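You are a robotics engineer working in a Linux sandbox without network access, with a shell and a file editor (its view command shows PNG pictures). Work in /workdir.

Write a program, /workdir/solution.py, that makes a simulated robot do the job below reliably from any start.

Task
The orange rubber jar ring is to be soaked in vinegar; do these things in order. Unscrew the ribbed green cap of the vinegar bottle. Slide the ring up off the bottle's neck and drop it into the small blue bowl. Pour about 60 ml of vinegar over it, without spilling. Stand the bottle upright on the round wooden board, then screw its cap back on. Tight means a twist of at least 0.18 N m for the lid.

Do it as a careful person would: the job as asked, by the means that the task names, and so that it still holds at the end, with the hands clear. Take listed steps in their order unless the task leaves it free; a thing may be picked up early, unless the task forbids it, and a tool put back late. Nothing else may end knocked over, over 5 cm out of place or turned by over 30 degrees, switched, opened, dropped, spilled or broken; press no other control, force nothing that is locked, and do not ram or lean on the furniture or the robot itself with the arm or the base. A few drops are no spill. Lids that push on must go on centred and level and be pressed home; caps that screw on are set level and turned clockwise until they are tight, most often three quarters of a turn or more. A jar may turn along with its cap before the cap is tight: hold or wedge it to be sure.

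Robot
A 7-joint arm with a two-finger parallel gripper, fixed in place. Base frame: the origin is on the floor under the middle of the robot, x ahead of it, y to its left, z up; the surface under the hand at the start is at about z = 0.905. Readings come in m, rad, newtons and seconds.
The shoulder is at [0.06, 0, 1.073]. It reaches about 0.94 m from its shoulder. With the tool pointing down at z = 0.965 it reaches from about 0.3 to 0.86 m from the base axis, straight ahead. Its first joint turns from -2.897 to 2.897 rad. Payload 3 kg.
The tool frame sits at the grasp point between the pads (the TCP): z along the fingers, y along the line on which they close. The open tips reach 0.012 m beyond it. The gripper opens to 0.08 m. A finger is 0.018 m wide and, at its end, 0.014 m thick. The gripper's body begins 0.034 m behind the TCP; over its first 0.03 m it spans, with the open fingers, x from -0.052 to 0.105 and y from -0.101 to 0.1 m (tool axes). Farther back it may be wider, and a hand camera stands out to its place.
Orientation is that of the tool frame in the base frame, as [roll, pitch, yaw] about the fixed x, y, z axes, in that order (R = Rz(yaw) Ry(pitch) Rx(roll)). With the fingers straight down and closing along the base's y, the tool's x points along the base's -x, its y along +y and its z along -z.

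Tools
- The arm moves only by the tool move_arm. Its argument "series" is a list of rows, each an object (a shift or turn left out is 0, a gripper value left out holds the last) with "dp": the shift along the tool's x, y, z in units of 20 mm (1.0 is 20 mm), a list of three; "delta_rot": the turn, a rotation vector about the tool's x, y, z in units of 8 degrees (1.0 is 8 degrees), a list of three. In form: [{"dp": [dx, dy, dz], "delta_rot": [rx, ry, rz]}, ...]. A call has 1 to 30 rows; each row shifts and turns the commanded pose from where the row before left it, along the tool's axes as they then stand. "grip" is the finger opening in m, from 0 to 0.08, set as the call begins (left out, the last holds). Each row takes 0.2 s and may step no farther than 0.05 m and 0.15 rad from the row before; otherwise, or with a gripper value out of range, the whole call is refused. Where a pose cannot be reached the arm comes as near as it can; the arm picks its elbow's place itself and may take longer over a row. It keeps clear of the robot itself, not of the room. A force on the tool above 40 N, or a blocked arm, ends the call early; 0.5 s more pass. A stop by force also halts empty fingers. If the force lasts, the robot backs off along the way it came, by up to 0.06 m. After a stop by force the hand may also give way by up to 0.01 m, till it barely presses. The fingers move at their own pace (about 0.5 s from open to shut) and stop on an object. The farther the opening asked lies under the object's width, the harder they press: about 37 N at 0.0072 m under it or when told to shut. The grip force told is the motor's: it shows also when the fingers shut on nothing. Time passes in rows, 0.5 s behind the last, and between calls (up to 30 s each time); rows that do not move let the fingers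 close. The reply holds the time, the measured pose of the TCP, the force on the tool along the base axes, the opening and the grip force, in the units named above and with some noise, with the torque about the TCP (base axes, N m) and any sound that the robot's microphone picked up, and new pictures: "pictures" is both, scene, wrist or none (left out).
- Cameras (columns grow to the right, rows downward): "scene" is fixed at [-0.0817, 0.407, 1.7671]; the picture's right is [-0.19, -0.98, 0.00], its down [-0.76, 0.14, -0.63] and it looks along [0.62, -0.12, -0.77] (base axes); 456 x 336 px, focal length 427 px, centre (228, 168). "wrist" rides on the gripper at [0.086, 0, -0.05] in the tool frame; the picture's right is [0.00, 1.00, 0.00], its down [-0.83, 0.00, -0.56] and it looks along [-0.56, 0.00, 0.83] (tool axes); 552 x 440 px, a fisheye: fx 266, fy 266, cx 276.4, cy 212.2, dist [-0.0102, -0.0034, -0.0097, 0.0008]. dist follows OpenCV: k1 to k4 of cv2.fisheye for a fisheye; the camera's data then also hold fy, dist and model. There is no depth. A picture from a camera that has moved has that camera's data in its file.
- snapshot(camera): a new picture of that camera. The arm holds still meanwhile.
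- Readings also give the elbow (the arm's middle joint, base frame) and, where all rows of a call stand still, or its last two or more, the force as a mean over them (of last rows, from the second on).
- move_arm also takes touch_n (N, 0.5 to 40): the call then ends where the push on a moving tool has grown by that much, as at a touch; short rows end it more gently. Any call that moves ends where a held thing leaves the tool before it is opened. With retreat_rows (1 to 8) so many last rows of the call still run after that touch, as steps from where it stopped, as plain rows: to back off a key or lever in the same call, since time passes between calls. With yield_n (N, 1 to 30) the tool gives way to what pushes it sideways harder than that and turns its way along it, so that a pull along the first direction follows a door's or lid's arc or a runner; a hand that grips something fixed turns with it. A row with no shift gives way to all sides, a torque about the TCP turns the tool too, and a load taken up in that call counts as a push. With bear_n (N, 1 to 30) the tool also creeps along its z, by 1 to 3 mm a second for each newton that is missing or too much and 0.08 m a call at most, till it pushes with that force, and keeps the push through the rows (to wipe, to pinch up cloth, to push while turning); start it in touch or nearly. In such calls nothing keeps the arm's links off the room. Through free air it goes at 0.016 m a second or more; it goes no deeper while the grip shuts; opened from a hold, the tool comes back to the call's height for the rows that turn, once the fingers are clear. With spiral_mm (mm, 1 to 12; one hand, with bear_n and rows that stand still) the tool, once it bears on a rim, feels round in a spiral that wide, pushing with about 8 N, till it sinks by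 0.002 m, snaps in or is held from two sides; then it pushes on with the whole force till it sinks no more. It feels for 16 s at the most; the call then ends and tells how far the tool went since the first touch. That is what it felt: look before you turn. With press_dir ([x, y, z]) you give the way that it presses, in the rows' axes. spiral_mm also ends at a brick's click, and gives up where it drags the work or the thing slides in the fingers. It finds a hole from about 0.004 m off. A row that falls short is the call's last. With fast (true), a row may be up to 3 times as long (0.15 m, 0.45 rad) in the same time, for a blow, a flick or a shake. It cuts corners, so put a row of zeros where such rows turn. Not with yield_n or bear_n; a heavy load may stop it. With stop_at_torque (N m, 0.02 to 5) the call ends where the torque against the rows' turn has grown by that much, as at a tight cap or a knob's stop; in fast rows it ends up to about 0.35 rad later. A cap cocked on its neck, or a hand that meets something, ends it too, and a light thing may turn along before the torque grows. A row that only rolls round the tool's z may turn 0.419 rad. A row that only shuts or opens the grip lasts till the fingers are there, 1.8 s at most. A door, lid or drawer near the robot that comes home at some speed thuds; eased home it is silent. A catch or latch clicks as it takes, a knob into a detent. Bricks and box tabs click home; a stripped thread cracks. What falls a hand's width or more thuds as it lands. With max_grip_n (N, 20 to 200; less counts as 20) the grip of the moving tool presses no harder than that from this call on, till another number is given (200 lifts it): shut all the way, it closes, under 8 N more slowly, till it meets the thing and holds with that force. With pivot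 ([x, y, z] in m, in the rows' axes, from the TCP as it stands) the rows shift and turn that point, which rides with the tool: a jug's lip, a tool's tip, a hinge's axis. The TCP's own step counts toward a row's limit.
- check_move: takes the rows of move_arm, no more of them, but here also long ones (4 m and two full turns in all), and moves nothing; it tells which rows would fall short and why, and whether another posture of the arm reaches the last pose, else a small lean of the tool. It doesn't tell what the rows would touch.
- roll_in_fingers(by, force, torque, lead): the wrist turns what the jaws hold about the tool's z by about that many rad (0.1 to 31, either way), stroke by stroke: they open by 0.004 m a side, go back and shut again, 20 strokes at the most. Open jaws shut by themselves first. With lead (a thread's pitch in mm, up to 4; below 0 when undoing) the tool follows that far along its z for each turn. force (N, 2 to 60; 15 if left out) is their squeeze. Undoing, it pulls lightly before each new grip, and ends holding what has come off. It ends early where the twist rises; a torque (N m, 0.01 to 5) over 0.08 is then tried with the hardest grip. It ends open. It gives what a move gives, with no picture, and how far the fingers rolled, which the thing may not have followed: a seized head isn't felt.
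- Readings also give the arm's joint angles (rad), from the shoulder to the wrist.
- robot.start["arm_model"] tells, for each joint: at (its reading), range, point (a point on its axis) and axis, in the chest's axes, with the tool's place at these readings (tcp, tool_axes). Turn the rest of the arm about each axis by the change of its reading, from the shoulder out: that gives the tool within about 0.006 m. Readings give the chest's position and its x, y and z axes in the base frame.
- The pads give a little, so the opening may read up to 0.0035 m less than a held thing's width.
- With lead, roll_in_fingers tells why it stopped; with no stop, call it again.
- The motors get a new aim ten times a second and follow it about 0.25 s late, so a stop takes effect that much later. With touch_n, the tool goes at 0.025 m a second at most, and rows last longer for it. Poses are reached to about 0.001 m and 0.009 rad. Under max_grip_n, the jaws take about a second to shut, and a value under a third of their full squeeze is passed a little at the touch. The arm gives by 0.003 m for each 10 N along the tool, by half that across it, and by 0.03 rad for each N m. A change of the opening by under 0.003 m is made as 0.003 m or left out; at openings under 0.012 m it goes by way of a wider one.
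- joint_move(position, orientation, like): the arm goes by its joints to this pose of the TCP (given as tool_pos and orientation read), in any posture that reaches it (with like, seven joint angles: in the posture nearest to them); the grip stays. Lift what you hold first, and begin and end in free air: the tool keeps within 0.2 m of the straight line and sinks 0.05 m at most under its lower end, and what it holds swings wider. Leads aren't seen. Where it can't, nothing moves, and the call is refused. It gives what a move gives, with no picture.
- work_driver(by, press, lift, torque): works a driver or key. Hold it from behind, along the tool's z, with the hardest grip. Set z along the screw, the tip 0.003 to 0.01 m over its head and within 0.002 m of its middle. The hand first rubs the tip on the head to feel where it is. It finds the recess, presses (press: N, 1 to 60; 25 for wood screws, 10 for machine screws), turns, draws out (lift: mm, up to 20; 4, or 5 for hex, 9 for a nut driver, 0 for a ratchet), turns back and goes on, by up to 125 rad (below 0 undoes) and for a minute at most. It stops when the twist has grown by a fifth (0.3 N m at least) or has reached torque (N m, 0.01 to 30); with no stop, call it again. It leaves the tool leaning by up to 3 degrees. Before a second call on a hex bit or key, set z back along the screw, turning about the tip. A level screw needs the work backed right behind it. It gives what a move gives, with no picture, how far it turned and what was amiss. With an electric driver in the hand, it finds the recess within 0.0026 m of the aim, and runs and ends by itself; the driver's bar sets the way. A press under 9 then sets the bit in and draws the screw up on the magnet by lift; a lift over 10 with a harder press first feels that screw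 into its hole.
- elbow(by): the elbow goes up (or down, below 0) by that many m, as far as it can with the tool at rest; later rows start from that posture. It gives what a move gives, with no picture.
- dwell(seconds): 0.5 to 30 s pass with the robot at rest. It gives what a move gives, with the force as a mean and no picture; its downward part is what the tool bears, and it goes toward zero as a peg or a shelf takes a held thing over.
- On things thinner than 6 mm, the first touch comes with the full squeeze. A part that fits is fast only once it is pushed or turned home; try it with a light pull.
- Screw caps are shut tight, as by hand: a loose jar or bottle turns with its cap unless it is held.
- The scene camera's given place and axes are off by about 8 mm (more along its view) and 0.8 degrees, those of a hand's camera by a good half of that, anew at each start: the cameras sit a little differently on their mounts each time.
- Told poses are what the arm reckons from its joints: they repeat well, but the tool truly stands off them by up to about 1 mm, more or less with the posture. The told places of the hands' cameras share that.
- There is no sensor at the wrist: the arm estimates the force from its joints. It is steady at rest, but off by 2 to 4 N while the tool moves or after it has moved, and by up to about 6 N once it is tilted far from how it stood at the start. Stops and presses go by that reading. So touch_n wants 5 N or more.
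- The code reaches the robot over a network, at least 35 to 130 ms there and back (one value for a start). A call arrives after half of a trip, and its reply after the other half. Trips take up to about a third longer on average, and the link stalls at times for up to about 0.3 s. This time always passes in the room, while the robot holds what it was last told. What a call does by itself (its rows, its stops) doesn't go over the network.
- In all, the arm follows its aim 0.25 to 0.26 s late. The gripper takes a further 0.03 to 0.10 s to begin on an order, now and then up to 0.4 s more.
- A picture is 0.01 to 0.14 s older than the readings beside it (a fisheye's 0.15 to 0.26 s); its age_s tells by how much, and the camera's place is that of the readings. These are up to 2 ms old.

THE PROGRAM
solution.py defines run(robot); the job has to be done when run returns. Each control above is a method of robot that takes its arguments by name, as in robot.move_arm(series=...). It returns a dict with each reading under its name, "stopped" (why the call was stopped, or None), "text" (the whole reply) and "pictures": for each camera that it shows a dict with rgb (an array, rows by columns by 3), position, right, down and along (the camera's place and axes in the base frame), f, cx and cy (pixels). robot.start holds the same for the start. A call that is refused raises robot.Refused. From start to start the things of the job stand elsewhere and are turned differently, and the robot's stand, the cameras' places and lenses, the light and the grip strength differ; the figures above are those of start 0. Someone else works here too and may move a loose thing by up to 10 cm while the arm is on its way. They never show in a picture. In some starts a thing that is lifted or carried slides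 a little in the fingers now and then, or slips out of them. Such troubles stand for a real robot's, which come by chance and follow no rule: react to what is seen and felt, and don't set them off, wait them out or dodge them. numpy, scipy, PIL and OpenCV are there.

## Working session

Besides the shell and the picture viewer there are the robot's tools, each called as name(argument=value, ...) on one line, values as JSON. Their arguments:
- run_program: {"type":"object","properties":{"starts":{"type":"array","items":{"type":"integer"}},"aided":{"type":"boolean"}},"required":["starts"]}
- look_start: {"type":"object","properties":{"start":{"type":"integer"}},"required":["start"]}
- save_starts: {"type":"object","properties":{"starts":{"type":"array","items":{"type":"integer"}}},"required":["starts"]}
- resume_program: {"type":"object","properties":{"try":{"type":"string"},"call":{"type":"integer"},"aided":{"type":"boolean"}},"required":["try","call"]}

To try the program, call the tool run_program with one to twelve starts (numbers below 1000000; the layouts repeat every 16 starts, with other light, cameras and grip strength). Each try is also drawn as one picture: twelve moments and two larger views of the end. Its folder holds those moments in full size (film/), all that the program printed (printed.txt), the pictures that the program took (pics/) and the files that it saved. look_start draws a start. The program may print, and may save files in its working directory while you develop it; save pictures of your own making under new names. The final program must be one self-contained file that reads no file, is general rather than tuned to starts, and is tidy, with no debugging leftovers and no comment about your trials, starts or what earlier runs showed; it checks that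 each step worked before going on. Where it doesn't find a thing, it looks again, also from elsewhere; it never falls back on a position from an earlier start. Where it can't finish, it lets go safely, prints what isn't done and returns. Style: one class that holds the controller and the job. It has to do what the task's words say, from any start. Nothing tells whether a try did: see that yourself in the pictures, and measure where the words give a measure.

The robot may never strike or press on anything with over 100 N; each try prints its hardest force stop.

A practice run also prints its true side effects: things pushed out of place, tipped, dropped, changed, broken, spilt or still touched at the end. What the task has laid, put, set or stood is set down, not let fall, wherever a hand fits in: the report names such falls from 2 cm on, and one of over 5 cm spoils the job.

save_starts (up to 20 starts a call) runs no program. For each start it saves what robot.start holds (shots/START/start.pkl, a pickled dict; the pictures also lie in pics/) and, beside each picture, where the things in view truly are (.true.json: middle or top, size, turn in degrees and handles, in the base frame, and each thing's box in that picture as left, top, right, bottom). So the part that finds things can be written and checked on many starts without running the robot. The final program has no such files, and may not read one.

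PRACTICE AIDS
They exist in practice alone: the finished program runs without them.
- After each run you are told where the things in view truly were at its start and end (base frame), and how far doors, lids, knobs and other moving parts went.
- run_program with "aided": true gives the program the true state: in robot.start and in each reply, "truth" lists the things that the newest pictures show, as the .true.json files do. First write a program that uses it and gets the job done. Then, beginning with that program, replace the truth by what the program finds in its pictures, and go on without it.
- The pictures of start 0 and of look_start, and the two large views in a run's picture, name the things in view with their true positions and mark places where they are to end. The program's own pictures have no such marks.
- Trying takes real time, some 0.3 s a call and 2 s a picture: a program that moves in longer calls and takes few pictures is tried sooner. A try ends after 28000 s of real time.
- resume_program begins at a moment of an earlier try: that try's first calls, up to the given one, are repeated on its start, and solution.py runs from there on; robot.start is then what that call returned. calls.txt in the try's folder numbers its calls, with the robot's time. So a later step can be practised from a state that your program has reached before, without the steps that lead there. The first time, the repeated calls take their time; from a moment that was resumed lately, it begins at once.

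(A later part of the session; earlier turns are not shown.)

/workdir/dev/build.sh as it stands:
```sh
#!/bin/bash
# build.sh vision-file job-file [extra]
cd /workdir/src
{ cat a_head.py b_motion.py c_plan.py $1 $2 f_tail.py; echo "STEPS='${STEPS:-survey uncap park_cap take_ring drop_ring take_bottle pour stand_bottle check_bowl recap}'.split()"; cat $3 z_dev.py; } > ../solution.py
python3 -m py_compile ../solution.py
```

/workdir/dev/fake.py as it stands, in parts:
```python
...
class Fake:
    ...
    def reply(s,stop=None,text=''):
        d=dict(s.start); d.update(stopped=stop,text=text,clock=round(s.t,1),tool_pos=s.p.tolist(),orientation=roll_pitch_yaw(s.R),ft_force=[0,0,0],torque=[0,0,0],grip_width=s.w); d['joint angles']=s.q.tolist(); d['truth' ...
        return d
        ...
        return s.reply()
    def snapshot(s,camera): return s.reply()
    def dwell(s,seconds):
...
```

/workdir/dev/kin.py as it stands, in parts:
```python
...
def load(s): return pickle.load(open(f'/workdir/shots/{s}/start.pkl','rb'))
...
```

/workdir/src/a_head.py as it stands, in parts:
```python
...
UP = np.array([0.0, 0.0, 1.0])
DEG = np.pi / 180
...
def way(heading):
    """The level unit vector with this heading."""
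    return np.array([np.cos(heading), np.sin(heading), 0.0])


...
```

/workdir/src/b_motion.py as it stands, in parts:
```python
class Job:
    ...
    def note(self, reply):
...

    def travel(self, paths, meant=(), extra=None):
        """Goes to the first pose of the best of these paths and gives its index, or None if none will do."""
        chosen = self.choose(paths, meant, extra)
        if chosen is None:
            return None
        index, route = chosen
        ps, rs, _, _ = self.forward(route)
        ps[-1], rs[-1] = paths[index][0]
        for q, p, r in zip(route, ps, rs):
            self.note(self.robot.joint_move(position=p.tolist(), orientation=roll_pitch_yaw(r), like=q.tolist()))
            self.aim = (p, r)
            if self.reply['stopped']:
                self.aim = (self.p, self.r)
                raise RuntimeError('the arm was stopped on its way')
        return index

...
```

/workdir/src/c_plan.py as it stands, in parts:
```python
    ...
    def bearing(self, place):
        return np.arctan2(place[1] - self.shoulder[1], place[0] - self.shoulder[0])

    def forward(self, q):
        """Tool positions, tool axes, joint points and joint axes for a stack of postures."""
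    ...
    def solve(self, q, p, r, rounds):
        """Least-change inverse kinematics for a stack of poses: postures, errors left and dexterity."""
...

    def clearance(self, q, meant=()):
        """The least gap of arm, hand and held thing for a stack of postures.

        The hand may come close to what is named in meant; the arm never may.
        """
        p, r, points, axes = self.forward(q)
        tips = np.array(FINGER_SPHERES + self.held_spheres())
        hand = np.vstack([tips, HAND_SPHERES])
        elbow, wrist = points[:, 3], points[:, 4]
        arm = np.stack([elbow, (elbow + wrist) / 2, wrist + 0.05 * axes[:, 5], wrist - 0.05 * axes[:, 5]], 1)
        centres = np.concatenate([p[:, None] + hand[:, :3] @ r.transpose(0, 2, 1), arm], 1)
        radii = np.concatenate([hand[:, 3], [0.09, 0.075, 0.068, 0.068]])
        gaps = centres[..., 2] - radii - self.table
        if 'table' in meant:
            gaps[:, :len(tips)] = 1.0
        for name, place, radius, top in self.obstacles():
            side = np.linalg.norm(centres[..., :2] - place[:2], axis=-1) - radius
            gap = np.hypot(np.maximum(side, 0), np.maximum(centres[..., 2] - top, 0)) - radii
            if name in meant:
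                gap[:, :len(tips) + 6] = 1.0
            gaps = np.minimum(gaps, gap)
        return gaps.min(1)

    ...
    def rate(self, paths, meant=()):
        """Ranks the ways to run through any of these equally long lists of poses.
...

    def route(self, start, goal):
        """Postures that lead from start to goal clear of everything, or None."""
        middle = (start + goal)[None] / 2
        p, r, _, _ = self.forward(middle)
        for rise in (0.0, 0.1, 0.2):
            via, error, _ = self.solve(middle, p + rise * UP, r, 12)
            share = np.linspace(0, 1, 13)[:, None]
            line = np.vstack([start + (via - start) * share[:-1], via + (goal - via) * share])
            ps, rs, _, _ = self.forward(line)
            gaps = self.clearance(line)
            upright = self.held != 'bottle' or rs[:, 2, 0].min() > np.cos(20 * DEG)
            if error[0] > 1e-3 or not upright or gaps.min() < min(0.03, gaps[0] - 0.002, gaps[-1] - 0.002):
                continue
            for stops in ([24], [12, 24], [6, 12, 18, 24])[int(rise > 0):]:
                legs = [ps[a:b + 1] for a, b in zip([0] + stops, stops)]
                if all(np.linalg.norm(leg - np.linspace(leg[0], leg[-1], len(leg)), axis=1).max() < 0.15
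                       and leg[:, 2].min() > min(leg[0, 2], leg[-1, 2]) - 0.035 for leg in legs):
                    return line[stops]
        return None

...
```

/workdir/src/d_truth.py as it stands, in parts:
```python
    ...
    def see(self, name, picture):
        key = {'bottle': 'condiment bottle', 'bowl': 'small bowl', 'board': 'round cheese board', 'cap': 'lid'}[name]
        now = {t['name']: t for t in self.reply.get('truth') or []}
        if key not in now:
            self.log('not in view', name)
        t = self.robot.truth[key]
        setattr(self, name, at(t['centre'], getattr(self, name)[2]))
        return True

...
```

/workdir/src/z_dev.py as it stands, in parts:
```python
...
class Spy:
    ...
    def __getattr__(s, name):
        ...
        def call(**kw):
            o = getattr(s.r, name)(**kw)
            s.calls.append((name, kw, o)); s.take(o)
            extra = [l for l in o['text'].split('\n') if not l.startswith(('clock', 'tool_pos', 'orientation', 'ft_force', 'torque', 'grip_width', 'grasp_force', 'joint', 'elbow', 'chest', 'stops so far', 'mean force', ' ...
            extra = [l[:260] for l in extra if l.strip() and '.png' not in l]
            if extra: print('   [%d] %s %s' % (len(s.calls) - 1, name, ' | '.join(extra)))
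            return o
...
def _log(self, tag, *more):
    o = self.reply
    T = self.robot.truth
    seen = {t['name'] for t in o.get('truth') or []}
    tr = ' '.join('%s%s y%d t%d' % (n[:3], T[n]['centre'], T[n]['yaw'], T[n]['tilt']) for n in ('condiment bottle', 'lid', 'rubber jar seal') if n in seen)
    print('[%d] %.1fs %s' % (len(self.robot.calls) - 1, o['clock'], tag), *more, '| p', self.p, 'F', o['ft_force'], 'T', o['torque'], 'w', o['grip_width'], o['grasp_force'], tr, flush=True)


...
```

```bash
cd /workdir; python3 - <<'E'
s=open('src/c_plan.py').read()
i=s.index('    def route(')
s=s[:i]+'''    def raised(self, q, rise):
        """The posture near q that holds the tool so much higher and a little nearer."""
        p, r, _, _ = self.forward(q[None])
        return self.solve(q[None], p + rise * (UP - 0.3 * way(self.bearing(p[0]))), r, 8)[0][0]

    def leg(self, start, goal, least_gap):
        """The stops of a clear move by the joints from start to goal, or None."""
        line = np.linspace(start, goal, 25)
        ps, rs, _, _ = self.forward(line)
        if self.clearance(line).min() < least_gap or (self.held == 'bottle' and rs[:, 2, 0].min() < np.cos(20 * DEG)):
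            return None
        for stops in ([24], [12, 24], [6, 12, 18, 24]):
            parts = [ps[a:b + 1] for a, b in zip([0] + stops, stops)]
            if all(np.linalg.norm(part - np.linspace(part[0], part[-1], len(part)), axis=1).max() < 0.15
                   and part[:, 2].min() > min(part[0, 2], part[-1, 2]) - 0.035 for part in parts):
                return list(line[stops])
        return None

    def route(self, start, goal):
        """Postures that lead from start to goal clear of everything, going higher where they must, or None."""
        least_gap = min(0.03, self.clearance(np.array([start, goal])).min() - 0.003)
        for first, middle, last in ((0, 0, 0), (0, 0.1, 0), (0.2, 0, 0), (0, 0, 0.2), (0, 0.22, 0), (0.2, 0, 0.2),
                                    (0.2, 0.3, 0.2)):
            vias = [self.raised(q, rise) for q, rise in ((start, first), ((start + goal) / 2, middle), (goal, last))
                    if rise]
            legs = [self.leg(a, b, least_gap) for a, b in zip([start] + vias, vias + [goal])]
            if all(legs):
                return np.array(sum(legs, []))
        return None

    def choose(self, paths, meant=()):
        """The best path that the arm can get to from where it is: its index and the route, or None."""
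        reluctance = 0.3 if self.held == 'bottle' else 0.1
        ranked = [(cost + reluctance * np.abs(first - self.q).max(), index, first)
                  for cost, index, first, _ in self.rate(paths, meant)]
        for _, index, first in sorted(ranked, key=lambda item: item[0])[:60]:
            route = self.route(self.q, first)
            if route is not None:
                return index, route
        return None

'''
open('src/c_plan.py','w').write(s)
s=open('src/b_motion.py').read()
s=s.replace("meant=(), extra=None):","meant=()):").replace("self.choose(paths, meant, extra)","self.choose(paths, meant)")
open('src/b_motion.py','w').write(s)
E
dev/build.sh d_truth.py e_job.py; OMP_NUM_THREADS=1 python3 dev/fake.py
```

```text
0 ok 204 cpu 2.9 [  0.   0. 200.]
1 ok 182 cpu 2.6 [  0.   0. 200.]
2 ok 192 cpu 2.8 [ 18. 180. 130.]
3 ok 226 cpu 3.3 [38.  0. 80.]
4 ok 193 cpu 2.7 [ 10. 180. 140.]
5 ok 189 cpu 2.7 [  0.   0. 200.]
6 ok 211 cpu 5.5 [38.  0. 80.]
7 ok 201 cpu 2.7 [ 10. 180. 140.]
8 ok 190 cpu 2.7 [  0.   0. 200.]
9 ok 195 cpu 3.2 [ 10. 180. 140.]
10 ok 207 cpu 3.2 [  0.   0. 200.]
11 FAIL no way to pour into the bowl 90
12 ok 177 cpu 2.7 [  0.   0. 200.]
13 ok 187 cpu 2.8 [  0.   0. 200.]
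14 ok 174 cpu 2.6 [  0.   0. 200.]
15 ok 187 cpu 2.8 [  0.   0. 200.]
```

run_program(starts=[1,3,4,10,7,12], aided=true)

```text
start 1: the program ran to its end; ended at 2 s after 3 calls; force stops 0; side effects: none; picture: runs/013_start1/film.png
truly, at the start (base frame, m): condiment bottle middle [0.547, 0.392, 1.021], turned 179.0 degrees; rubber jar seal middle [0.547, 0.392, 1.077], turned 179.0 degrees; small bowl middle [0.264, 0.406, 0.938], turned -17.0 degrees; round cheese board middle [0.586, 0.095, 0.912], turned 130.0 degrees; lid middle [0.547, 0.392, 1.132], turned 179.0 degrees
truly, at the end (base frame, m): condiment bottle middle [0.547, 0.392, 1.021], turned 179.0 degrees; rubber jar seal middle [0.547, 0.392, 1.077], turned 179.0 degrees; small bowl middle [0.264, 0.406, 0.938], turned -17.0 degrees; round cheese board middle [0.586, 0.095, 0.912], turned 130.0 degrees; lid middle [0.547, 0.392, 1.132], turned 179.0 degrees
[0] 0.0s >> survey [ 0.28 -0.55  0.14  1.86  0.07  1.83  0.42] | p [0.3636 0.1662 1.3566] F [0.0, 0.0, 0.0] T [0.0, 0.0, 0.0] w 0.0802 0.0 con[0.547, 0.392, 1.021] y179 t0 lid[0.547, 0.392, 1.132] y179 t0 rub[0.547, 0.392, 1.077] y179 t0
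   [3] snapshot taken
Traceback (most recent call last):
  File "solution.py", line 797, in run
    _run(spy)
    ~~~~^^^^^
  File "solution.py", line 740, in run
    Job(robot).work()
    ~~~~~~~~~~~~~~~^^
  File "solution.py", line 727, in work
    self.survey()
    ~~~~~~~~~~~^^
  File "solution.py", line 785, in outer
    return inner(self, *a, **k)
  File "solution.py", line 345, in survey
    self.views.append(self.look())
                      ~~~~~~~~~^^
  File "solution.py", line 173, in look
    return self.note(self.robot.snapshot(camera='wrist'))['pictures']['wrist']
           ~~~~~~~~~^^^^^^^^^^^^^^^^^^^^^^^^^^^^^^^^^^^^^
  File "solution.py", line 101, in note
    self.p = np.array(reply['tool_pos'])
                      ~~~~~^^^^^^^^^^^^
KeyError: 'tool_pos'

start 3: the program ran to its end; ended at 4 s after 3 calls; force stops 0; side effects: none; picture: runs/013_start3/film.png
truly, at the start (base frame, m): condiment bottle middle [0.547, 0.622, 1.021], turned 172.0 degrees; rubber jar seal middle [0.547, 0.622, 1.077], turned 172.0 degrees; small bowl middle [0.397, 0.52, 0.938], turned -109.0 degrees; round cheese board middle [0.751, 0.421, 0.912], turned 7.0 degrees
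truly, at the end (base frame, m): condiment bottle middle [0.547, 0.622, 1.021], turned 172.0 degrees; rubber jar seal middle [0.547, 0.622, 1.077], turned 172.0 degrees; small bowl middle [0.397, 0.52, 0.938], turned -109.0 degrees; round cheese board middle [0.751, 0.421, 0.912], turned 7.0 degrees; lid middle [0.547, 0.622, 1.132], turned 172.0 degrees
[0] 0.0s >> survey [ 0.01 -0.54  0.04  1.97  0.02  1.72  0.05] | p [0.4229 0.0259 1.317 ] F [0.0, 0.0, 0.0] T [0.0, 0.0, 0.0] w 0.0799 0.1 con[0.547, 0.622, 1.021] y172 t0 rub[0.547, 0.622, 1.077] y172 t0
   [3] snapshot taken
Traceback (most recent call last):
  File "solution.py", line 797, in run
    _run(spy)
    ~~~~^^^^^
  File "solution.py", line 740, in run
    Job(robot).work()
    ~~~~~~~~~~~~~~~^^
  File "solution.py", line 727, in work
    self.survey()
    ~~~~~~~~~~~^^
  File "solution.py", line 785, in outer
    return inner(self, *a, **k)
  File "solution.py", line 345, in survey
    self.views.append(self.look())
                      ~~~~~~~~~^^
  File "solution.py", line 173, in look
    return self.note(self.robot.snapshot(camera='wrist'))['pictures']['wrist']
           ~~~~~~~~~^^^^^^^^^^^^^^^^^^^^^^^^^^^^^^^^^^^^^
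  File "solution.py", line 101, in note
    self.p = np.array(reply['tool_pos'])
                      ~~~~~^^^^^^^^^^^^
KeyError: 'tool_pos'

start 4: the program ran to its end; ended at 3 s after 3 calls; force stops 0; side effects: none; picture: runs/013_start4/film.png
truly, at the start (base frame, m): condiment bottle middle [0.537, 0.457, 1.021], turned 174.0 degrees; rubber jar seal middle [0.537, 0.457, 1.077], turned 174.0 degrees; small bowl middle [0.276, 0.497, 0.938], turned -102.0 degrees; round cheese board middle [0.672, 0.375, 0.912], turned 46.0 degrees; lid middle [0.537, 0.457, 1.132], turned 174.0 degrees
truly, at the end (base frame, m): condiment bottle middle [0.537, 0.457, 1.021], turned 174.0 degrees; rubber jar seal middle [0.537, 0.457, 1.077], turned 174.0 degrees; small bowl middle [0.276, 0.497, 0.938], turned -102.0 degrees; round cheese board middle [0.672, 0.375, 0.912], turned 46.0 degrees; lid middle [0.537, 0.457, 1.132], turned 174.0 degrees
[0] 0.0s >> survey [ 0.24 -0.44  0.1   1.8   0.04  1.78  0.34] | p [0.4207 0.1448 1.3461] F [0.0, 0.0, 0.0] T [0.0, 0.0, 0.0] w 0.0801 0.0 con[0.537, 0.457, 1.021] y174 t0 lid[0.537, 0.457, 1.132] y174 t0 rub[0.537, 0.457, 1.077] y174 t0
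   [3] snapshot taken
Traceback (most recent call last):
  File "solution.py", line 797, in run
    _run(spy)
    ~~~~^^^^^
  File "solution.py", line 740, in run
    Job(robot).work()
    ~~~~~~~~~~~~~~~^^
  File "solution.py", line 727, in work
    self.survey()
    ~~~~~~~~~~~^^
  File "solution.py", line 785, in outer
    return inner(self, *a, **k)
  File "solution.py", line 345, in survey
    self.views.append(self.look())
                      ~~~~~~~~~^^
  File "solution.py", line 173, in look
    return self.note(self.robot.snapshot(camera='wrist'))['pictures']['wrist']
           ~~~~~~~~~^^^^^^^^^^^^^^^^^^^^^^^^^^^^^^^^^^^^^
  File "solution.py", line 101, in note
    self.p = np.array(reply['tool_pos'])
                      ~~~~~^^^^^^^^^^^^
KeyError: 'tool_pos'

start 10: the program ran to its end; ended at 4 s after 3 calls; force stops 0; side effects: none; picture: runs/013_start10/film.png
truly, at the start (base frame, m): condiment bottle middle [0.584, 0.641, 1.021], turned -169.0 degrees; rubber jar seal middle [0.584, 0.641, 1.077], turned -169.0 degrees; small bowl middle [0.303, 0.512, 0.938], turned -8.0 degrees; round cheese board middle [0.679, 0.341, 0.912], turned 56.0 degrees
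truly, at the end (base frame, m): condiment bottle middle [0.584, 0.641, 1.021], turned -169.0 degrees; rubber jar seal middle [0.584, 0.641, 1.077], turned -169.0 degrees; small bowl middle [0.303, 0.512, 0.938], turned -8.0 degrees; round cheese board middle [0.679, 0.341, 0.912], turned 56.0 degrees; lid middle [0.584, 0.641, 1.132], turned -169.0 degrees
[0] 0.0s >> survey [ 0.2  -0.26  0.04  1.65  0.01  1.75  0.23] | p [0.4952 0.109  1.3435] F [0.0, 0.0, 0.0] T [0.0, 0.0, 0.0] w 0.0799 0.1 con[0.584, 0.641, 1.021] y-169 t0 rub[0.584, 0.641, 1.077] y-169 t0
   [3] snapshot taken
Traceback (most recent call last):
  File "solution.py", line 797, in run
    _run(spy)
    ~~~~^^^^^
  File "solution.py", line 740, in run
    Job(robot).work()
    ~~~~~~~~~~~~~~~^^
  File "solution.py", line 727, in work
    self.survey()
    ~~~~~~~~~~~^^
  File "solution.py", line 785, in outer
    return inner(self, *a, **k)
  File "solution.py", line 345, in survey
    self.views.append(self.look())
                      ~~~~~~~~~^^
  File "solution.py", line 173, in look
    return self.note(self.robot.snapshot(camera='wrist'))['pictures']['wrist']
           ~~~~~~~~~^^^^^^^^^^^^^^^^^^^^^^^^^^^^^^^^^^^^^
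  File "solution.py", line 101, in note
    self.p = np.array(reply['tool_pos'])
                      ~~~~~^^^^^^^^^^^^
KeyError: 'tool_pos'

start 7: the program ran to its end; ended at 3 s after 3 calls; force stops 0; side effects: none; picture: runs/013_start7/film.png
truly, at the start (base frame, m): condiment bottle middle [0.622, 0.069, 1.021], turned 131.0 degrees; rubber jar seal middle [0.622, 0.069, 1.077], turned 131.0 degrees; small bowl middle [0.699, 0.221, 0.938], turned 53.0 degrees; round cheese board middle [0.733, -0.294, 0.912], turned -7.0 degrees; lid middle [0.622, 0.069, 1.132], turned 131.0 degrees
truly, at the end (base frame, m): condiment bottle middle [0.622, 0.069, 1.021], turned 131.0 degrees; rubber jar seal middle [0.622, 0.069, 1.077], turned 131.0 degrees; small bowl middle [0.699, 0.221, 0.938], turned 53.0 degrees; round cheese board middle [0.733, -0.294, 0.912], turned -7.0 degrees; lid middle [0.622, 0.069, 1.132], turned 131.0 degrees
[0] 0.0s >> survey [ 0.01 -0.51  0.08  1.9   0.04  1.75  0.08] | p [0.4279 0.0459 1.332 ] F [0.0, 0.0, 0.0] T [0.0, 0.0, 0.0] w 0.0802 0.0 con[0.622, 0.069, 1.021] y131 t0 lid[0.622, 0.069, 1.132] y131 t0 rub[0.622, 0.069, 1.077] y131 t0
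   [3] snapshot taken
Traceback (most recent call last):
  File "solution.py", line 797, in run
    _run(spy)
    ~~~~^^^^^
  File "solution.py", line 740, in run
    Job(robot).work()
    ~~~~~~~~~~~~~~~^^
  File "solution.py", line 727, in work
    self.survey()
    ~~~~~~~~~~~^^
  File "solution.py", line 785, in outer
    return inner(self, *a, **k)
  File "solution.py", line 345, in survey
    self.views.append(self.look())
                      ~~~~~~~~~^^
  File "solution.py", line 173, in look
    return self.note(self.robot.snapshot(camera='wrist'))['pictures']['wrist']
           ~~~~~~~~~^^^^^^^^^^^^^^^^^^^^^^^^^^^^^^^^^^^^^
  File "solution.py", line 101, in note
    self.p = np.array(reply['tool_pos'])
                      ~~~~~^^^^^^^^^^^^
KeyError: 'tool_pos'

start 12: the program ran to its end; ended at 2 s after 3 calls; force stops 0; side effects: none; picture: runs/013_start12/film.png
truly, at the start (base frame, m): condiment bottle middle [0.291, 0.408, 1.021], turned 116.0 degrees; rubber jar seal middle [0.291, 0.408, 1.077], turned 116.0 degrees; small bowl middle [0.426, 0.654, 0.938], turned 95.0 degrees; round cheese board middle [0.462, 0.309, 0.912], turned 168.0 degrees; lid middle [0.291, 0.408, 1.132], turned 116.0 degrees
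truly, at the end (base frame, m): condiment bottle middle [0.291, 0.408, 1.021], turned 116.0 degrees; rubber jar seal middle [0.291, 0.408, 1.077], turned 116.0 degrees; small bowl middle [0.426, 0.654, 0.938], turned 95.0 degrees; round cheese board middle [0.462, 0.309, 0.912], turned 168.0 degrees; lid middle [0.291, 0.408, 1.132], turned 116.0 degrees
[0] 0.0s >> survey [ 1.17 -0.18  0.3   1.75  0.05  1.57  1.47] | p [0.0896 0.499  1.2722] F [0.0, 0.0, 0.0] T [0.0, 0.0, 0.0] w 0.0801 0.0 con[0.291, 0.408, 1.021] y116 t0 lid[0.291, 0.408, 1.132] y116 t0 rub[0.291, 0.408, 1.077] y116 t0
   [3] snapshot taken
Traceback (most recent call last):
  File "solution.py", line 797, in run
    _run(spy)
    ~~~~^^^^^
  File "solution.py", line 740, in run
    Job(robot).work()
    ~~~~~~~~~~~~~~~^^
  File "solution.py", line 727, in work
    self.survey()
    ~~~~~~~~~~~^^
  File "solution.py", line 785, in outer
    return inner(self, *a, **k)
  File "solution.py", line 345, in survey
    self.views.append(self.look())
                      ~~~~~~~~~^^
  File "solution.py", line 173, in look
    return self.note(self.robot.snapshot(camera='wrist'))['pictures']['wrist']
           ~~~~~~~~~^^^^^^^^^^^^^^^^^^^^^^^^^^^^^^^^^^^^^
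  File "solution.py", line 101, in note
    self.p = np.array(reply['tool_pos'])
                      ~~~~~^^^^^^^^^^^^
KeyError: 'tool_pos'
```

```bash
cd /workdir; python3 - <<'E'
s=open('src/b_motion.py').read()
s=s.replace("return self.note(self.robot.snapshot(camera='wrist'))['pictures']['wrist']","return self.robot.snapshot(camera='wrist')['pictures']['wrist']")
open('src/b_motion.py','w').write(s)
s=open('src/d_truth.py').read()
s=s.replace("self.reply.get('truth')","self.robot.calls[-1][2].get('truth')")
open('src/d_truth.py','w').write(s)
s=open('src/z_dev.py').read()
s=s.replace("for t in o.get('truth') or []}\n    tr","for t in self.robot.calls[-1][2].get('truth') or []}\n    tr").replace("if l.strip() and '.png' not in l]","if l.strip() and '.png' not in l and l != 'taken']")
open('src/z_dev.py','w').write(s)
s=open('dev/fake.py').read()
s=s.replace("def snapshot(s,camera): return s.reply()","def snapshot(s,camera): return {k:v for k,v in s.reply().items() if k in('pictures','truth','text','stopped')}")
open('dev/fake.py','w').write(s)
E
dev/build.sh d_truth.py e_job.py; OMP_NUM_THREADS=1 python3 dev/fake.py 1 | tail -3 | cut -c1-200; ls runs/013_start1; python3 -c "
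import pickle; c=pickle.load(open('runs/013_start1/calls.pkl','rb')); print(c[-1][2].keys(), c[-1][2]['text'], c[-2][2]['text'])"
```

```text
[165] 179.2s screw 575.0000000000001 -0.0 [ 0.     0.    -0.004] | p [0.5855 0.092  1.1475] F [0, 0, 0] T [0, 0, 0] w 0.031 0.0 con[0.5854912201854281, 0.09204345757678259, 1.024] y179 t0 lid[0.425, 0
[167] 180.8s screw 600.0 -0.0 [ 0.     0.    -0.004] | p [0.5855 0.092  1.1475] F [0, 0, 0] T [0, 0, 0] w 0.031 0.0 con[0.5854912201854281, 0.09204345757678259, 1.024] y179 t0 lid[0.425, 0.2505, 0.907
1 ok 182 cpu 2.6 [  0.   0. 200.]
calls.pkl
calls.txt
film
film.png
pics
printed.txt
solution.py
dict_keys(['stopped', 'text', 'taken', 'truth', 'pictures']) taken clock: 2.2
tool_pos: [0.4656, 0.2978, 1.2853]
orientation: [3.141, -0.002, 2.988]
ft_force: [-2.3, -0.4, -0.5]
mean force: [-2.37, -0.32, -0.41]
torque: [0.15, -0.24, -0.05]
grip_width: 0.0802
grasp_force: 0.0
joint angles: [0.506, -0.152, 0.115, 1.689, 0.019, 1.604, 0.773]
elbow: [0.0849, 0.0239, 1.398]
joints allow a turn about the tool's z of: [1.222, -4.363]
chest position: [-0.0001, -0.0, 1.073]
chest axes: [[1.0, 0.0, 0.0], [0.0, 1.0, 0.0], [0.0, 0.0, 1.0]]
```

run_program(starts=[1,3,4,10,7,12], aided=true)

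```text
start 1: the program ran to its end; ended at 200 s after 188 calls; force stops 0; side effects: none; picture: runs/014_start1/film.png
truly, at the start (base frame, m): condiment bottle middle [0.547, 0.392, 1.021], turned 179.0 degrees; rubber jar seal middle [0.547, 0.392, 1.077], turned 179.0 degrees; small bowl middle [0.264, 0.406, 0.938], turned -17.0 degrees; round cheese board middle [0.586, 0.095, 0.912], turned 130.0 degrees; lid middle [0.547, 0.392, 1.132], turned 179.0 degrees
truly, at the end (base frame, m): condiment bottle middle [0.585, 0.096, 1.035], turned -143.0 degrees; small bowl middle [0.264, 0.406, 0.938], turned -17.0 degrees; round cheese board middle [0.587, 0.095, 0.912], turned 129.0 degrees; lid middle [0.585, 0.096, 1.146], turned 61.0 degrees
3394355082 [ 0.     -0.0003  0.0007] | p [0.585  0.0937 1.1522] F [-1.9, 1.3, 28.5] T [0.18, 0.44, 0.11] w 0.0308 41.5 con[0.584, 0.093, 1.035] y150 t0 lid[0.584, 0.094, 1.146] y-5 t0 rub[0.265, 0.407, 0.913] y-146 t0
[163] 176.0s screw 340.0 0.17158972408605513 [0.0009 0.001  0.0005] | p [0.5859 0.095  1.152 ] F [-2.7, 2.2, 27.3] T [0.42, 0.06, 0.18] w 0.0308 41.1 con[0.585, 0.095, 1.035] y117 t0 lid[0.585, 0.095, 1.146] y-40 t0 rub[0.265, 0.407, 0.913] y-146 t0
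[165] 177.8s screw 375.0 0.20603873105982207 [0.0012 0.0005 0.0005] | p [0.5862 0.0945 1.152 ] F [0.1, 2.1, 28.6] T [0.2, -0.21, 0.21] w 0.0308 40.7 con[0.585, 0.095, 1.035] y82 t0 lid[0.586, 0.095, 1.146] y-75 t0 rub[0.265, 0.407, 0.913] y-146 t0
[167] 179.4s screw 400.0 0.19843497958996778 [ 0.0022 -0.0008  0.0006] | p [0.5872 0.0932 1.1521] F [1.1, 2.1, 29.0] T [-0.3, -0.33, 0.19] w 0.0308 41.3 con[0.587, 0.094, 1.035] y56 t0 lid[0.587, 0.094, 1.146] y-100 t0 rub[0.265, 0.407, 0.913] y-146 t0
[175] 188.7s screw 435.0 0.19800541449500514 [-0.0004 -0.001   0.0004] | p [0.5846 0.093  1.1519] F [-2.5, -0.1, 27.9] T [-0.27, 0.87, 0.2] w 0.0308 40.6 con[0.585, 0.092, 1.035] y22 t0 lid[0.585, 0.092, 1.146] y-135 t1 rub[0.265, 0.407, 0.913] y-146 t0
[177] 190.5s screw 470.0 0.18405479322452206 [-0.0002  0.0006  0.0006] | p [0.5848 0.0946 1.1521] F [-4.3, 0.7, 27.3] T [0.01, 0.74, 0.19] w 0.0308 41.1 con[0.584, 0.093, 1.035] y-13 t0 lid[0.584, 0.093, 1.146] y-169 t1 rub[0.265, 0.407, 0.913] y-146 t0
[179] 192.3s screw 505.00000000000006 0.17984688413868255 [0.     0.0013 0.0005] | p [0.585  0.0953 1.152 ] F [-1.6, 2.3, 29.3] T [0.35, 0.6, 0.19] w 0.0308 40.6 con[0.583, 0.094, 1.035] y-48 t0 lid[0.583, 0.095, 1.146] y156 t1 rub[0.265, 0.407, 0.913] y-146 t0
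[181] 194.1s screw 540.0 0.19206315311621755 [0.     0.0013 0.0005] | p [0.585  0.0953 1.152 ] F [-1.2, 4.6, 28.3] T [0.24, 0.21, 0.2] w 0.0308 41.0 con[0.583, 0.096, 1.035] y-82 t0 lid[0.583, 0.096, 1.146] y121 t0 rub[0.265, 0.407, 0.913] y-146 t0
[183] 195.9s screw 575.0000000000001 0.20957483495824242 [0.0015 0.0014 0.0005] | p [0.5865 0.0954 1.152 ] F [-0.7, 2.5, 28.5] T [0.13, -0.32, 0.21] w 0.0308 41.3 con[0.585, 0.097, 1.035] y-117 t0 lid[0.585, 0.096, 1.146] y86 t0 rub[0.265, 0.407, 0.913] y-146 t0
[185] 197.5s screw 600.0 0.1264941569653027 [0.0015 0.0003 0.0007] | p [0.5865 0.0943 1.1522] F [0.6, 0.4, 28.4] T [0.13, -0.18, 0.13] w 0.0308 40.9 con[0.585, 0.096, 1.035] y-142 t0 lid[0.585, 0.096, 1.146] y61 t0 rub[0.265, 0.407, 0.913] y-146 t0

start 3: the program ran to its end; ended at 254 s after 174 calls; force stops 0; side effects: vinegar bottle/cap is still touched; picture: runs/014_start3/film.png
truly, at the start (base frame, m): condiment bottle middle [0.547, 0.622, 1.021], turned 172.0 degrees; rubber jar seal middle [0.547, 0.622, 1.077], turned 172.0 degrees; small bowl middle [0.397, 0.52, 0.938], turned -109.0 degrees; round cheese board middle [0.751, 0.421, 0.912], turned 7.0 degrees
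truly, at the end (base frame, m): condiment bottle middle [0.551, 0.621, 1.021], turned -31.0 degrees; rubber jar seal middle [0.551, 0.621, 1.078], turned -31.0 degrees; small bowl middle [0.397, 0.52, 0.938], turned -109.0 degrees; round cheese board middle [0.751, 0.421, 0.912], turned 7.0 degrees; lid middle [0.493, 0.54, 1.403], turned -135.0 degrees
, 1.022] y-32 t0 lid[0.552, 0.622, 1.136] y-115 t0 rub[0.551, 0.621, 1.078] y-32 t0
[140] 205.1s unscrew [80. 80.] -0.1021913854491681 | p [0.5525 0.6193 1.1405] F [-0.3, 1.2, 10.7] T [0.34, -0.03, -0.06] w 0.031 27.5 con[0.551, 0.62, 1.022] y-32 t1 lid[0.552, 0.619, 1.136] y-71 t0 rub[0.552, 0.619, 1.078] y-32 t1
[147] 216.1s unscrew [ 80. 160.] -0.08583217998837867 | p [0.5517 0.6214 1.1404] F [-3.0, -0.7, 10.1] T [0.13, -0.23, -0.24] w 0.031 26.8 con[0.551, 0.621, 1.022] y-32 t0 lid[0.552, 0.621, 1.136] y9 t0 rub[0.551, 0.621, 1.078] y-32 t0
[154] 226.9s unscrew [ 80. 240.] -0.14847144305842927 | p [0.5524 0.621  1.1406] F [-2.5, -0.3, 11.7] T [0.07, -0.11, -0.22] w 0.031 27.7 con[0.551, 0.62, 1.022] y-32 t0 lid[0.552, 0.62, 1.136] y89 t0 rub[0.552, 0.62, 1.078] y-32 t0
[161] 238.5s unscrew [ 80. 320.] -0.15660657273036865 | p [0.5523 0.6214 1.1405] F [-2.1, -0.4, 10.5] T [0.13, -0.01, -0.14] w 0.031 26.6 con[0.551, 0.62, 1.022] y-31 t0 lid[0.552, 0.62, 1.136] y170 t0 rub[0.551, 0.62, 1.078] y-31 t0
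[168] 249.3s unscrew [ 55.573 375.573] -0.10753624017017767 | p [0.5523 0.6209 1.1402] F [-2.2, 0.8, 11.5] T [0.03, -0.14, -0.18] w 0.031 26.9 con[0.551, 0.621, 1.022] y-31 t0 lid[0.552, 0.62, 1.136] y-135 t0 rub[0.551, 0.62, 1.078] y-31 t0
[172] 252.6s >> park_cap [ 0.05  0.46  1.02  1.58 -0.61  0.68 -2.81] | p [0.5291 0.5888 1.2056] F [0.8, 0.0, -0.6] T [0.15, -0.12, -0.04] w 0.031 27.2 con[0.551, 0.621, 1.021] y-31 t0 lid[0.529, 0.588, 1.202] y-135 t0 rub[0.551, 0.621, 1.078] y-31 t0
Traceback (most recent call last):
  File "solution.py", line 797, in run
    _run(spy)
    ~~~~^^^^^
  File "solution.py", line 740, in run
    Job(robot).work()
    ~~~~~~~~~~~~~~~^^
  File "solution.py", line 729, in work
    self.park_cap()
    ~~~~~~~~~~~~~^^
  File "solution.py", line 785, in outer
    return inner(self, *a, **k)
  File "solution.py", line 509, in park_cap
    index = self.travel(paths, ('table',))
  File "solution.py", line 164, in travel
    self.note(self.robot.joint_move(position=p.tolist(), orientation=roll_pitch_yaw(r), like=q.tolist()))
              ~~~~~~~~~~~~~~~~~~~~~^^^^^^^^^^^^^^^^^^^^^^^^^^^^^^^^^^^^^^^^^^^^^^^^^^^^^^^^^^^^^^^^^^^^^
  File "solution.py", line 761, in call
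    o = getattr(s.r, name)(**kw)
Refused: it found no way there; nothing moved

start 4: the program ran to its end; ended at 217 s after 182 calls; force stops 0; side effects: none; picture: runs/014_start4/film.png
truly, at the start (base frame, m): condiment bottle middle [0.537, 0.457, 1.021], turned 174.0 degrees; rubber jar seal middle [0.537, 0.457, 1.077], turned 174.0 degrees; small bowl middle [0.276, 0.497, 0.938], turned -102.0 degrees; round cheese board middle [0.672, 0.375, 0.912], turned 46.0 degrees; lid middle [0.537, 0.457, 1.132], turned 174.0 degrees
truly, at the end (base frame, m): condiment bottle middle [0.661, 0.374, 1.035], turned -110.0 degrees; small bowl middle [0.276, 0.497, 0.938], turned -102.0 degrees; round cheese board middle [0.672, 0.375, 0.912], turned 45.0 degrees; lid middle [0.661, 0.374, 1.146], turned 97.0 degrees
 0.0022  0.0006] | p [0.6607 0.3742 1.1535] F [-3.1, 1.5, 24.6] T [-0.29, -0.31, -0.02] w 0.0306 32.4 con[0.663, 0.374, 1.035] y154 t0 lid[0.663, 0.374, 1.147] y41 t0 rub[0.276, 0.497, 0.913] y-177 t0
[151] 178.9s screw 280.0 0.2972942241453281 [-0.001   0.0032  0.0001] | p [0.661  0.3752 1.153 ] F [-2.2, 1.1, 30.0] T [-0.31, 0.04, 0.25] w 0.0306 32.8 con[0.663, 0.374, 1.035] y152 t0 lid[0.663, 0.374, 1.146] y6 t0 rub[0.276, 0.497, 0.913] y-177 t0
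[159] 190.7s screw 315.0 0.14206665835611465 [-0.001   0.0019 -0.0007] | p [0.661  0.3739 1.1522] F [-0.2, -0.9, 28.8] T [0.18, 0.35, 0.22] w 0.0309 32.8 con[0.662, 0.376, 1.035] y128 t0 lid[0.662, 0.376, 1.146] y-26 t0 rub[0.276, 0.497, 0.913] y-177 t0
[161] 192.7s screw 350.0 0.23686518848675817 [-0.0005  0.002  -0.0009] | p [0.6615 0.374  1.152 ] F [0.8, -0.6, 27.6] T [0.2, 0.2, 0.29] w 0.0309 32.5 con[0.664, 0.375, 1.035] y94 t0 lid[0.664, 0.375, 1.146] y-60 t0 rub[0.276, 0.497, 0.913] y-177 t0
[163] 194.7s screw 384.99999999999994 0.2923479145157606 [-0.0005  0.0021 -0.0013] | p [0.6615 0.3741 1.1516] F [1.9, -2.4, 28.3] T [0.09, 0.02, 0.31] w 0.0306 32.7 con[0.664, 0.373, 1.035] y61 t0 lid[0.664, 0.373, 1.146] y-93 t0 rub[0.276, 0.497, 0.913] y-177 t0
[165] 196.8s screw 420.0 0.4294092338280269 [-0.0002  0.0014 -0.0015] | p [0.6618 0.3734 1.1514] F [1.4, -0.8, 28.2] T [-0.37, 0.06, 0.37] w 0.0306 32.0 con[0.664, 0.371, 1.035] y27 t0 lid[0.664, 0.371, 1.146] y-127 t0 rub[0.276, 0.497, 0.913] y-177 t0
[173] 208.9s screw 455.0 0.13208712356098198 [-0.0005  0.0018 -0.0025] | p [0.6615 0.3738 1.1504] F [0.8, 1.3, 27.1] T [-0.07, 0.16, 0.15] w 0.0309 32.5 con[0.661, 0.373, 1.035] y-7 t0 lid[0.661, 0.373, 1.146] y-161 t0 rub[0.276, 0.497, 0.913] y-177 t0
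[175] 210.9s screw 489.99999999999994 0.23616941574257108 [ 0.0002  0.0024 -0.0026] | p [0.6622 0.3744 1.1503] F [-1.3, 0.1, 28.4] T [0.13, 0.0, 0.26] w 0.0309 33.3 con[0.661, 0.374, 1.035] y-41 t0 lid[0.661, 0.374, 1.146] y165 t0 rub[0.276, 0.497, 0.913] y-177 t0
[177] 212.9s screw 525.0 0.2541005378121407 [ 0.0001  0.0022 -0.0029] | p [0.6621 0.3742 1.15  ] F [-1.6, -3.2, 28.3] T [0.02, -0.07, 0.26] w 0.0309 32.9 con[0.661, 0.374, 1.035] y-75 t0 lid[0.661, 0.374, 1.146] y131 t0 rub[0.276, 0.497, 0.913] y-177 t0
[179] 214.8s screw 560.0 0.42738193650192874 [-0.0005  0.0015 -0.0032] | p [0.6615 0.3735 1.1497] F [-1.9, 0.3, 27.3] T [-0.37, -0.04, 0.38] w 0.0312 33.2 con[0.661, 0.374, 1.035] y-109 t0 lid[0.661, 0.374, 1.146] y97 t0 rub[0.276, 0.497, 0.913] y-177 t0

start 10: the program ran to its end; ended at 296 s after 248 calls; force stops 0; side effects: none; picture: runs/014_start10/film.png
truly, at the start (base frame, m): condiment bottle middle [0.584, 0.641, 1.021], turned -169.0 degrees; rubber jar seal middle [0.584, 0.641, 1.077], turned -169.0 degrees; small bowl middle [0.303, 0.512, 0.938], turned -8.0 degrees; round cheese board middle [0.679, 0.341, 0.912], turned 56.0 degrees
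truly, at the end (base frame, m): condiment bottle middle [0.681, 0.342, 1.035], turned -61.0 degrees; small bowl middle [0.303, 0.512, 0.938], turned -8.0 degrees; round cheese board middle [0.679, 0.342, 0.912], turned 55.0 degrees; lid middle [0.681, 0.342, 1.146], turned 24.0 degrees
04  0.0009  0.    ] | p [0.6796 0.3419 1.1529] F [-1.2, -2.6, 27.9] T [-0.14, -0.1, 0.01] w 0.0308 30.0 con[0.68, 0.342, 1.035] y-139 t0 lid[0.68, 0.342, 1.147] y-27 t0 rub[0.299, 0.516, 0.917] y-120 t7
[217] 260.9s screw 280.0 0.24585159219785258 [-0.0004  0.0018 -0.0007] | p [0.6796 0.3428 1.1522] F [0.3, -1.2, 28.9] T [-0.09, 0.11, 0.22] w 0.0308 29.6 con[0.68, 0.343, 1.035] y-146 t0 lid[0.68, 0.343, 1.146] y-62 t0 rub[0.299, 0.516, 0.917] y-120 t7
[225] 271.9s screw 315.0 0.1269188230788825 [-0.0004  0.0014 -0.0013] | p [0.6796 0.3424 1.1516] F [-0.2, -1.6, 28.6] T [0.0, 0.02, 0.13] w 0.0308 29.9 con[0.681, 0.344, 1.035] y179 t0 lid[0.681, 0.344, 1.146] y-96 t0 rub[0.299, 0.516, 0.917] y-120 t7
[227] 273.7s screw 350.0 0.3185895278738913 [ 0.0003  0.0018 -0.0012] | p [0.6803 0.3428 1.1517] F [0.0, -2.2, 27.6] T [-0.06, -0.27, 0.29] w 0.0308 30.1 con[0.682, 0.343, 1.035] y144 t0 lid[0.682, 0.343, 1.146] y-131 t0 rub[0.299, 0.516, 0.917] y-120 t7
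[229] 275.5s screw 384.99999999999994 0.30999237824214515 [ 0.0002  0.001  -0.0016] | p [0.6802 0.342  1.1513] F [1.7, -2.4, 29.4] T [-0.11, -0.02, 0.29] w 0.0308 30.1 con[0.683, 0.341, 1.035] y109 t0 lid[0.682, 0.341, 1.146] y-166 t0 rub[0.299, 0.516, 0.917] y-120 t7
[231] 277.3s screw 420.0 0.24941802978897853 [-0.0001  0.0008 -0.0017] | p [0.6799 0.3418 1.1512] F [-1.4, -1.4, 29.8] T [-0.22, -0.06, 0.23] w 0.0308 30.4 con[0.681, 0.34, 1.035] y74 t0 lid[0.681, 0.34, 1.146] y159 t0 rub[0.299, 0.516, 0.917] y-120 t7
[239] 288.3s screw 455.0 0.1200040808030149 [ 0.      0.0013 -0.0018] | p [0.68   0.3423 1.1511] F [-1.5, -0.1, 28.3] T [0.06, 0.02, 0.13] w 0.0308 30.0 con[0.68, 0.341, 1.035] y41 t0 lid[0.68, 0.341, 1.146] y126 t0 rub[0.299, 0.516, 0.917] y-120 t7
[241] 290.1s screw 489.99999999999994 0.18654592406290468 [-0.0002  0.0015 -0.002 ] | p [0.6798 0.3425 1.1509] F [-1.9, -0.7, 26.5] T [-0.11, -0.09, 0.16] w 0.0308 30.4 con[0.68, 0.342, 1.035] y7 t0 lid[0.68, 0.342, 1.146] y91 t0 rub[0.299, 0.516, 0.917] y-120 t7
[243] 291.9s screw 525.0 0.1690545774194421 [ 0.0003  0.0022 -0.0024] | p [0.6803 0.3432 1.1505] F [-0.3, -0.4, 27.5] T [0.05, -0.04, 0.18] w 0.0308 30.0 con[0.68, 0.343, 1.035] y-26 t0 lid[0.68, 0.343, 1.146] y58 t0 rub[0.299, 0.516, 0.917] y-120 t7
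[245] 293.7s screw 560.0 0.2902829419937405 [ 0.0002  0.0011 -0.0027] | p [0.6802 0.3421 1.1502] F [0.3, -1.5, 27.1] T [-0.2, 0.03, 0.26] w 0.0308 30.1 con[0.681, 0.342, 1.035] y-61 t0 lid[0.68, 0.342, 1.146] y24 t0 rub[0.299, 0.516, 0.917] y-120 t7

start 7: the program ran to its end; ended at 203 s after 178 calls; force stops 0; side effects: tall vase tipped; lilac tipped; spilled 680 ml or g; tall vase was pushed out of place; lilac was pushed out of place; something was spilt; picture: runs/014_start7/film.png
truly, at the start (base frame, m): condiment bottle middle [0.622, 0.069, 1.021], turned 131.0 degrees; rubber jar seal middle [0.622, 0.069, 1.077], turned 131.0 degrees; small bowl middle [0.699, 0.221, 0.938], turned 53.0 degrees; round cheese board middle [0.733, -0.294, 0.912], turned -7.0 degrees; lid middle [0.622, 0.069, 1.132], turned 131.0 degrees
truly, at the end (base frame, m): condiment bottle middle [0.736, -0.296, 1.035], turned -157.0 degrees; small bowl middle [0.699, 0.221, 0.938], turned 53.0 degrees; round cheese board middle [0.733, -0.294, 0.912], turned -9.0 degrees; lid middle [0.736, -0.296, 1.146], turned 99.0 degrees
3  1.1552] F [-1.7, 0.3, 29.9] T [-0.25, 0.0, 0.21] w 0.0308 31.4 con[0.736, -0.295, 1.035] y62 t0 lid[0.736, -0.295, 1.147] y19 t0 rub[0.697, 0.221, 0.913] y134 t0
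[147] 167.8s screw 260.0 0.1492325371304778 [0.0019 0.0021 0.001 ] | p [ 0.7359 -0.2929  1.1547] F [-1.1, 0.8, 29.2] T [-0.41, -0.03, 0.16] w 0.0308 31.0 con[0.736, -0.295, 1.035] y62 t0 lid[0.736, -0.295, 1.147] y-6 t0 rub[0.697, 0.221, 0.913] y134 t0
[155] 178.9s screw 295.0 0.4683761112089185 [0.0015 0.0027 0.0003] | p [ 0.7355 -0.2923  1.154 ] F [-3.5, 1.8, 28.0] T [-0.17, -0.12, 0.41] w 0.0308 31.2 con[0.737, -0.294, 1.035] y56 t0 lid[0.738, -0.294, 1.146] y-41 t0 rub[0.697, 0.221, 0.913] y134 t0
[157] 180.7s screw 330.00000000000006 0.5321728989188086 [ 0.002   0.001  -0.0002] | p [ 0.736  -0.294   1.1535] F [0.1, 0.5, 29.2] T [-0.31, 0.0, 0.44] w 0.0308 31.3 con[0.738, -0.296, 1.035] y29 t0 lid[0.738, -0.296, 1.146] y-75 t0 rub[0.697, 0.221, 0.913] y134 t0
[159] 182.6s screw 365.0 0.42542452532926545 [ 0.0023  0.0022 -0.0002] | p [ 0.7363 -0.2928  1.1535] F [-0.8, 0.2, 29.6] T [-0.25, -0.03, 0.4] w 0.0308 30.6 con[0.737, -0.296, 1.035] y-6 t0 lid[0.737, -0.296, 1.146] y-110 t0 rub[0.697, 0.221, 0.913] y134 t0
[161] 184.2s screw 390.0 0.3651464948081473 [ 0.0028  0.0026 -0.0005] | p [ 0.7368 -0.2924  1.1532] F [-1.2, 0.4, 28.4] T [-0.38, -0.19, 0.43] w 0.0308 31.1 con[0.736, -0.296, 1.035] y-30 t0 lid[0.737, -0.296, 1.146] y-134 t0 rub[0.697, 0.221, 0.913] y134 t0
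[169] 195.3s screw 425.0 0.30427390202605764 [ 0.0023  0.0027 -0.0011] | p [ 0.7363 -0.2923  1.1526] F [0.9, 1.0, 26.4] T [-0.1, -0.01, 0.27] w 0.0308 31.2 con[0.738, -0.294, 1.035] y-64 t0 lid[0.738, -0.294, 1.146] y-168 t0 rub[0.697, 0.221, 0.913] y134 t0
[171] 197.2s screw 460.0 0.46585032033839885 [ 0.0022  0.0022 -0.0013] | p [ 0.7362 -0.2928  1.1524] F [0.8, 0.9, 28.0] T [-0.3, 0.09, 0.36] w 0.0308 31.3 con[0.738, -0.295, 1.035] y-99 t0 lid[0.737, -0.295, 1.146] y157 t0 rub[0.697, 0.221, 0.913] y134 t0
[173] 199.0s screw 495.00000000000006 0.4445329833984528 [ 0.0035  0.0023 -0.0016] | p [ 0.7375 -0.2927  1.1521] F [-1.4, 0.3, 29.8] T [-0.52, -0.35, 0.48] w 0.0308 30.4 con[0.738, -0.295, 1.035] y-132 t0 lid[0.738, -0.295, 1.146] y123 t0 rub[0.697, 0.221, 0.913] y134 t0
[175] 200.7s screw 520.0 0.3925290565794238 [ 0.0026  0.0023 -0.0018] | p [ 0.7366 -0.2927  1.1519] F [-1.6, 0.3, 28.6] T [-0.32, -0.23, 0.47] w 0.0308 30.9 con[0.736, -0.296, 1.035] y-157 t0 lid[0.736, -0.295, 1.146] y99 t0 rub[0.697, 0.221, 0.913] y134 t0

start 12: the program ran to its end; ended at 190 s after 182 calls; force stops 0; side effects: none; picture: runs/014_start12/film.png
truly, at the start (base frame, m): condiment bottle middle [0.291, 0.408, 1.021], turned 116.0 degrees; rubber jar seal middle [0.291, 0.408, 1.077], turned 116.0 degrees; small bowl middle [0.426, 0.654, 0.938], turned 95.0 degrees; round cheese board middle [0.462, 0.309, 0.912], turned 168.0 degrees; lid middle [0.291, 0.408, 1.132], turned 116.0 degrees
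truly, at the end (base frame, m): condiment bottle middle [0.463, 0.309, 1.035], turned 136.0 degrees; rubber jar seal middle [0.416, 0.668, 0.923], turned -123.0 degrees; small bowl middle [0.426, 0.654, 0.938], turned 95.0 degrees; round cheese board middle [0.462, 0.309, 0.912], turned 167.0 degrees; lid middle [0.463, 0.309, 1.146], turned -148.0 degrees
1506] F [-0.4, 0.0, 27.5] T [-0.09, -0.05, 0.17] w 0.0306 35.8 con[0.464, 0.309, 1.035] y66 t0 lid[0.464, 0.309, 1.146] y143 t0 rub[0.416, 0.668, 0.923] y-123 t159
[157] 165.7s screw 340.0 0.03954588941021395 [ 0.0009  0.0003 -0.0009] | p [0.4639 0.3093 1.1506] F [1.4, -2.3, 26.8] T [0.02, 0.05, 0.04] w 0.0306 35.8 con[0.465, 0.309, 1.035] y32 t0 lid[0.465, 0.309, 1.146] y108 t0 rub[0.416, 0.668, 0.923] y-123 t159
[159] 167.5s screw 375.0 0.15243469550357786 [ 0.0009  0.0001 -0.001 ] | p [0.4639 0.3091 1.1505] F [0.4, -1.7, 28.9] T [-0.14, -0.09, 0.15] w 0.0306 35.6 con[0.465, 0.308, 1.035] y-3 t0 lid[0.465, 0.308, 1.146] y73 t0 rub[0.416, 0.668, 0.923] y-123 t159
[161] 169.2s screw 400.0 0.06304276774421276 [ 0.0009  0.0001 -0.001 ] | p [0.4639 0.3091 1.1505] F [-0.3, -1.4, 27.8] T [-0.2, 0.04, 0.06] w 0.0306 36.5 con[0.465, 0.308, 1.035] y-27 t0 lid[0.465, 0.308, 1.146] y49 t0 rub[0.416, 0.668, 0.923] y-123 t159
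[169] 178.9s screw 435.0 0.02394846227783144 [ 0.0011  0.0001 -0.0008] | p [0.4641 0.3091 1.1507] F [-0.3, -2.4, 28.2] T [-0.27, -0.05, 0.02] w 0.0309 35.6 con[0.465, 0.307, 1.035] y-61 t0 lid[0.465, 0.308, 1.146] y15 t0 rub[0.416, 0.668, 0.923] y-123 t159
[171] 180.7s screw 470.0 0.0611395011567732 [ 0.001  -0.0001 -0.0009] | p [0.464  0.3089 1.1506] F [-0.1, -3.6, 28.0] T [-0.07, -0.07, 0.06] w 0.0309 35.7 con[0.465, 0.307, 1.035] y-96 t0 lid[0.464, 0.307, 1.146] y-20 t0 rub[0.416, 0.668, 0.923] y-123 t159
[173] 182.5s screw 505.00000000000006 0.12198579536681266 [ 0.0008  0.0003 -0.001 ] | p [0.4638 0.3093 1.1505] F [-2.4, -1.2, 27.6] T [-0.01, -0.34, 0.12] w 0.0309 35.8 con[0.463, 0.308, 1.035] y-131 t0 lid[0.463, 0.308, 1.146] y-54 t0 rub[0.416, 0.668, 0.923] y-123 t159
[175] 184.3s screw 540.0 0.012149089652220455 [ 0.0008  0.0003 -0.0012] | p [0.4638 0.3093 1.1503] F [-0.1, -1.6, 28.2] T [-0.11, -0.08, 0.01] w 0.0309 35.8 con[0.463, 0.308, 1.035] y-165 t0 lid[0.463, 0.308, 1.146] y-89 t0 rub[0.416, 0.668, 0.923] y-123 t159
[177] 186.1s screw 575.0000000000001 0.1611980427843624 [ 0.0015  0.0003 -0.0012] | p [0.4645 0.3093 1.1503] F [-0.4, -0.7, 30.4] T [-0.05, -0.1, 0.16] w 0.0309 36.3 con[0.463, 0.309, 1.035] y161 t0 lid[0.464, 0.309, 1.146] y-123 t0 rub[0.416, 0.668, 0.923] y-123 t159
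[179] 187.8s screw 600.0 0.1519215125311354 [ 0.0012 -0.0001 -0.0013] | p [0.4642 0.3089 1.1502] F [0.1, -1.8, 26.9] T [-0.09, -0.17, 0.15] w 0.0309 35.9 con[0.463, 0.309, 1.035] y136 t0 lid[0.463, 0.309, 1.146] y-148 t0 rub[0.416, 0.668, 0.923] y-123 t159
```

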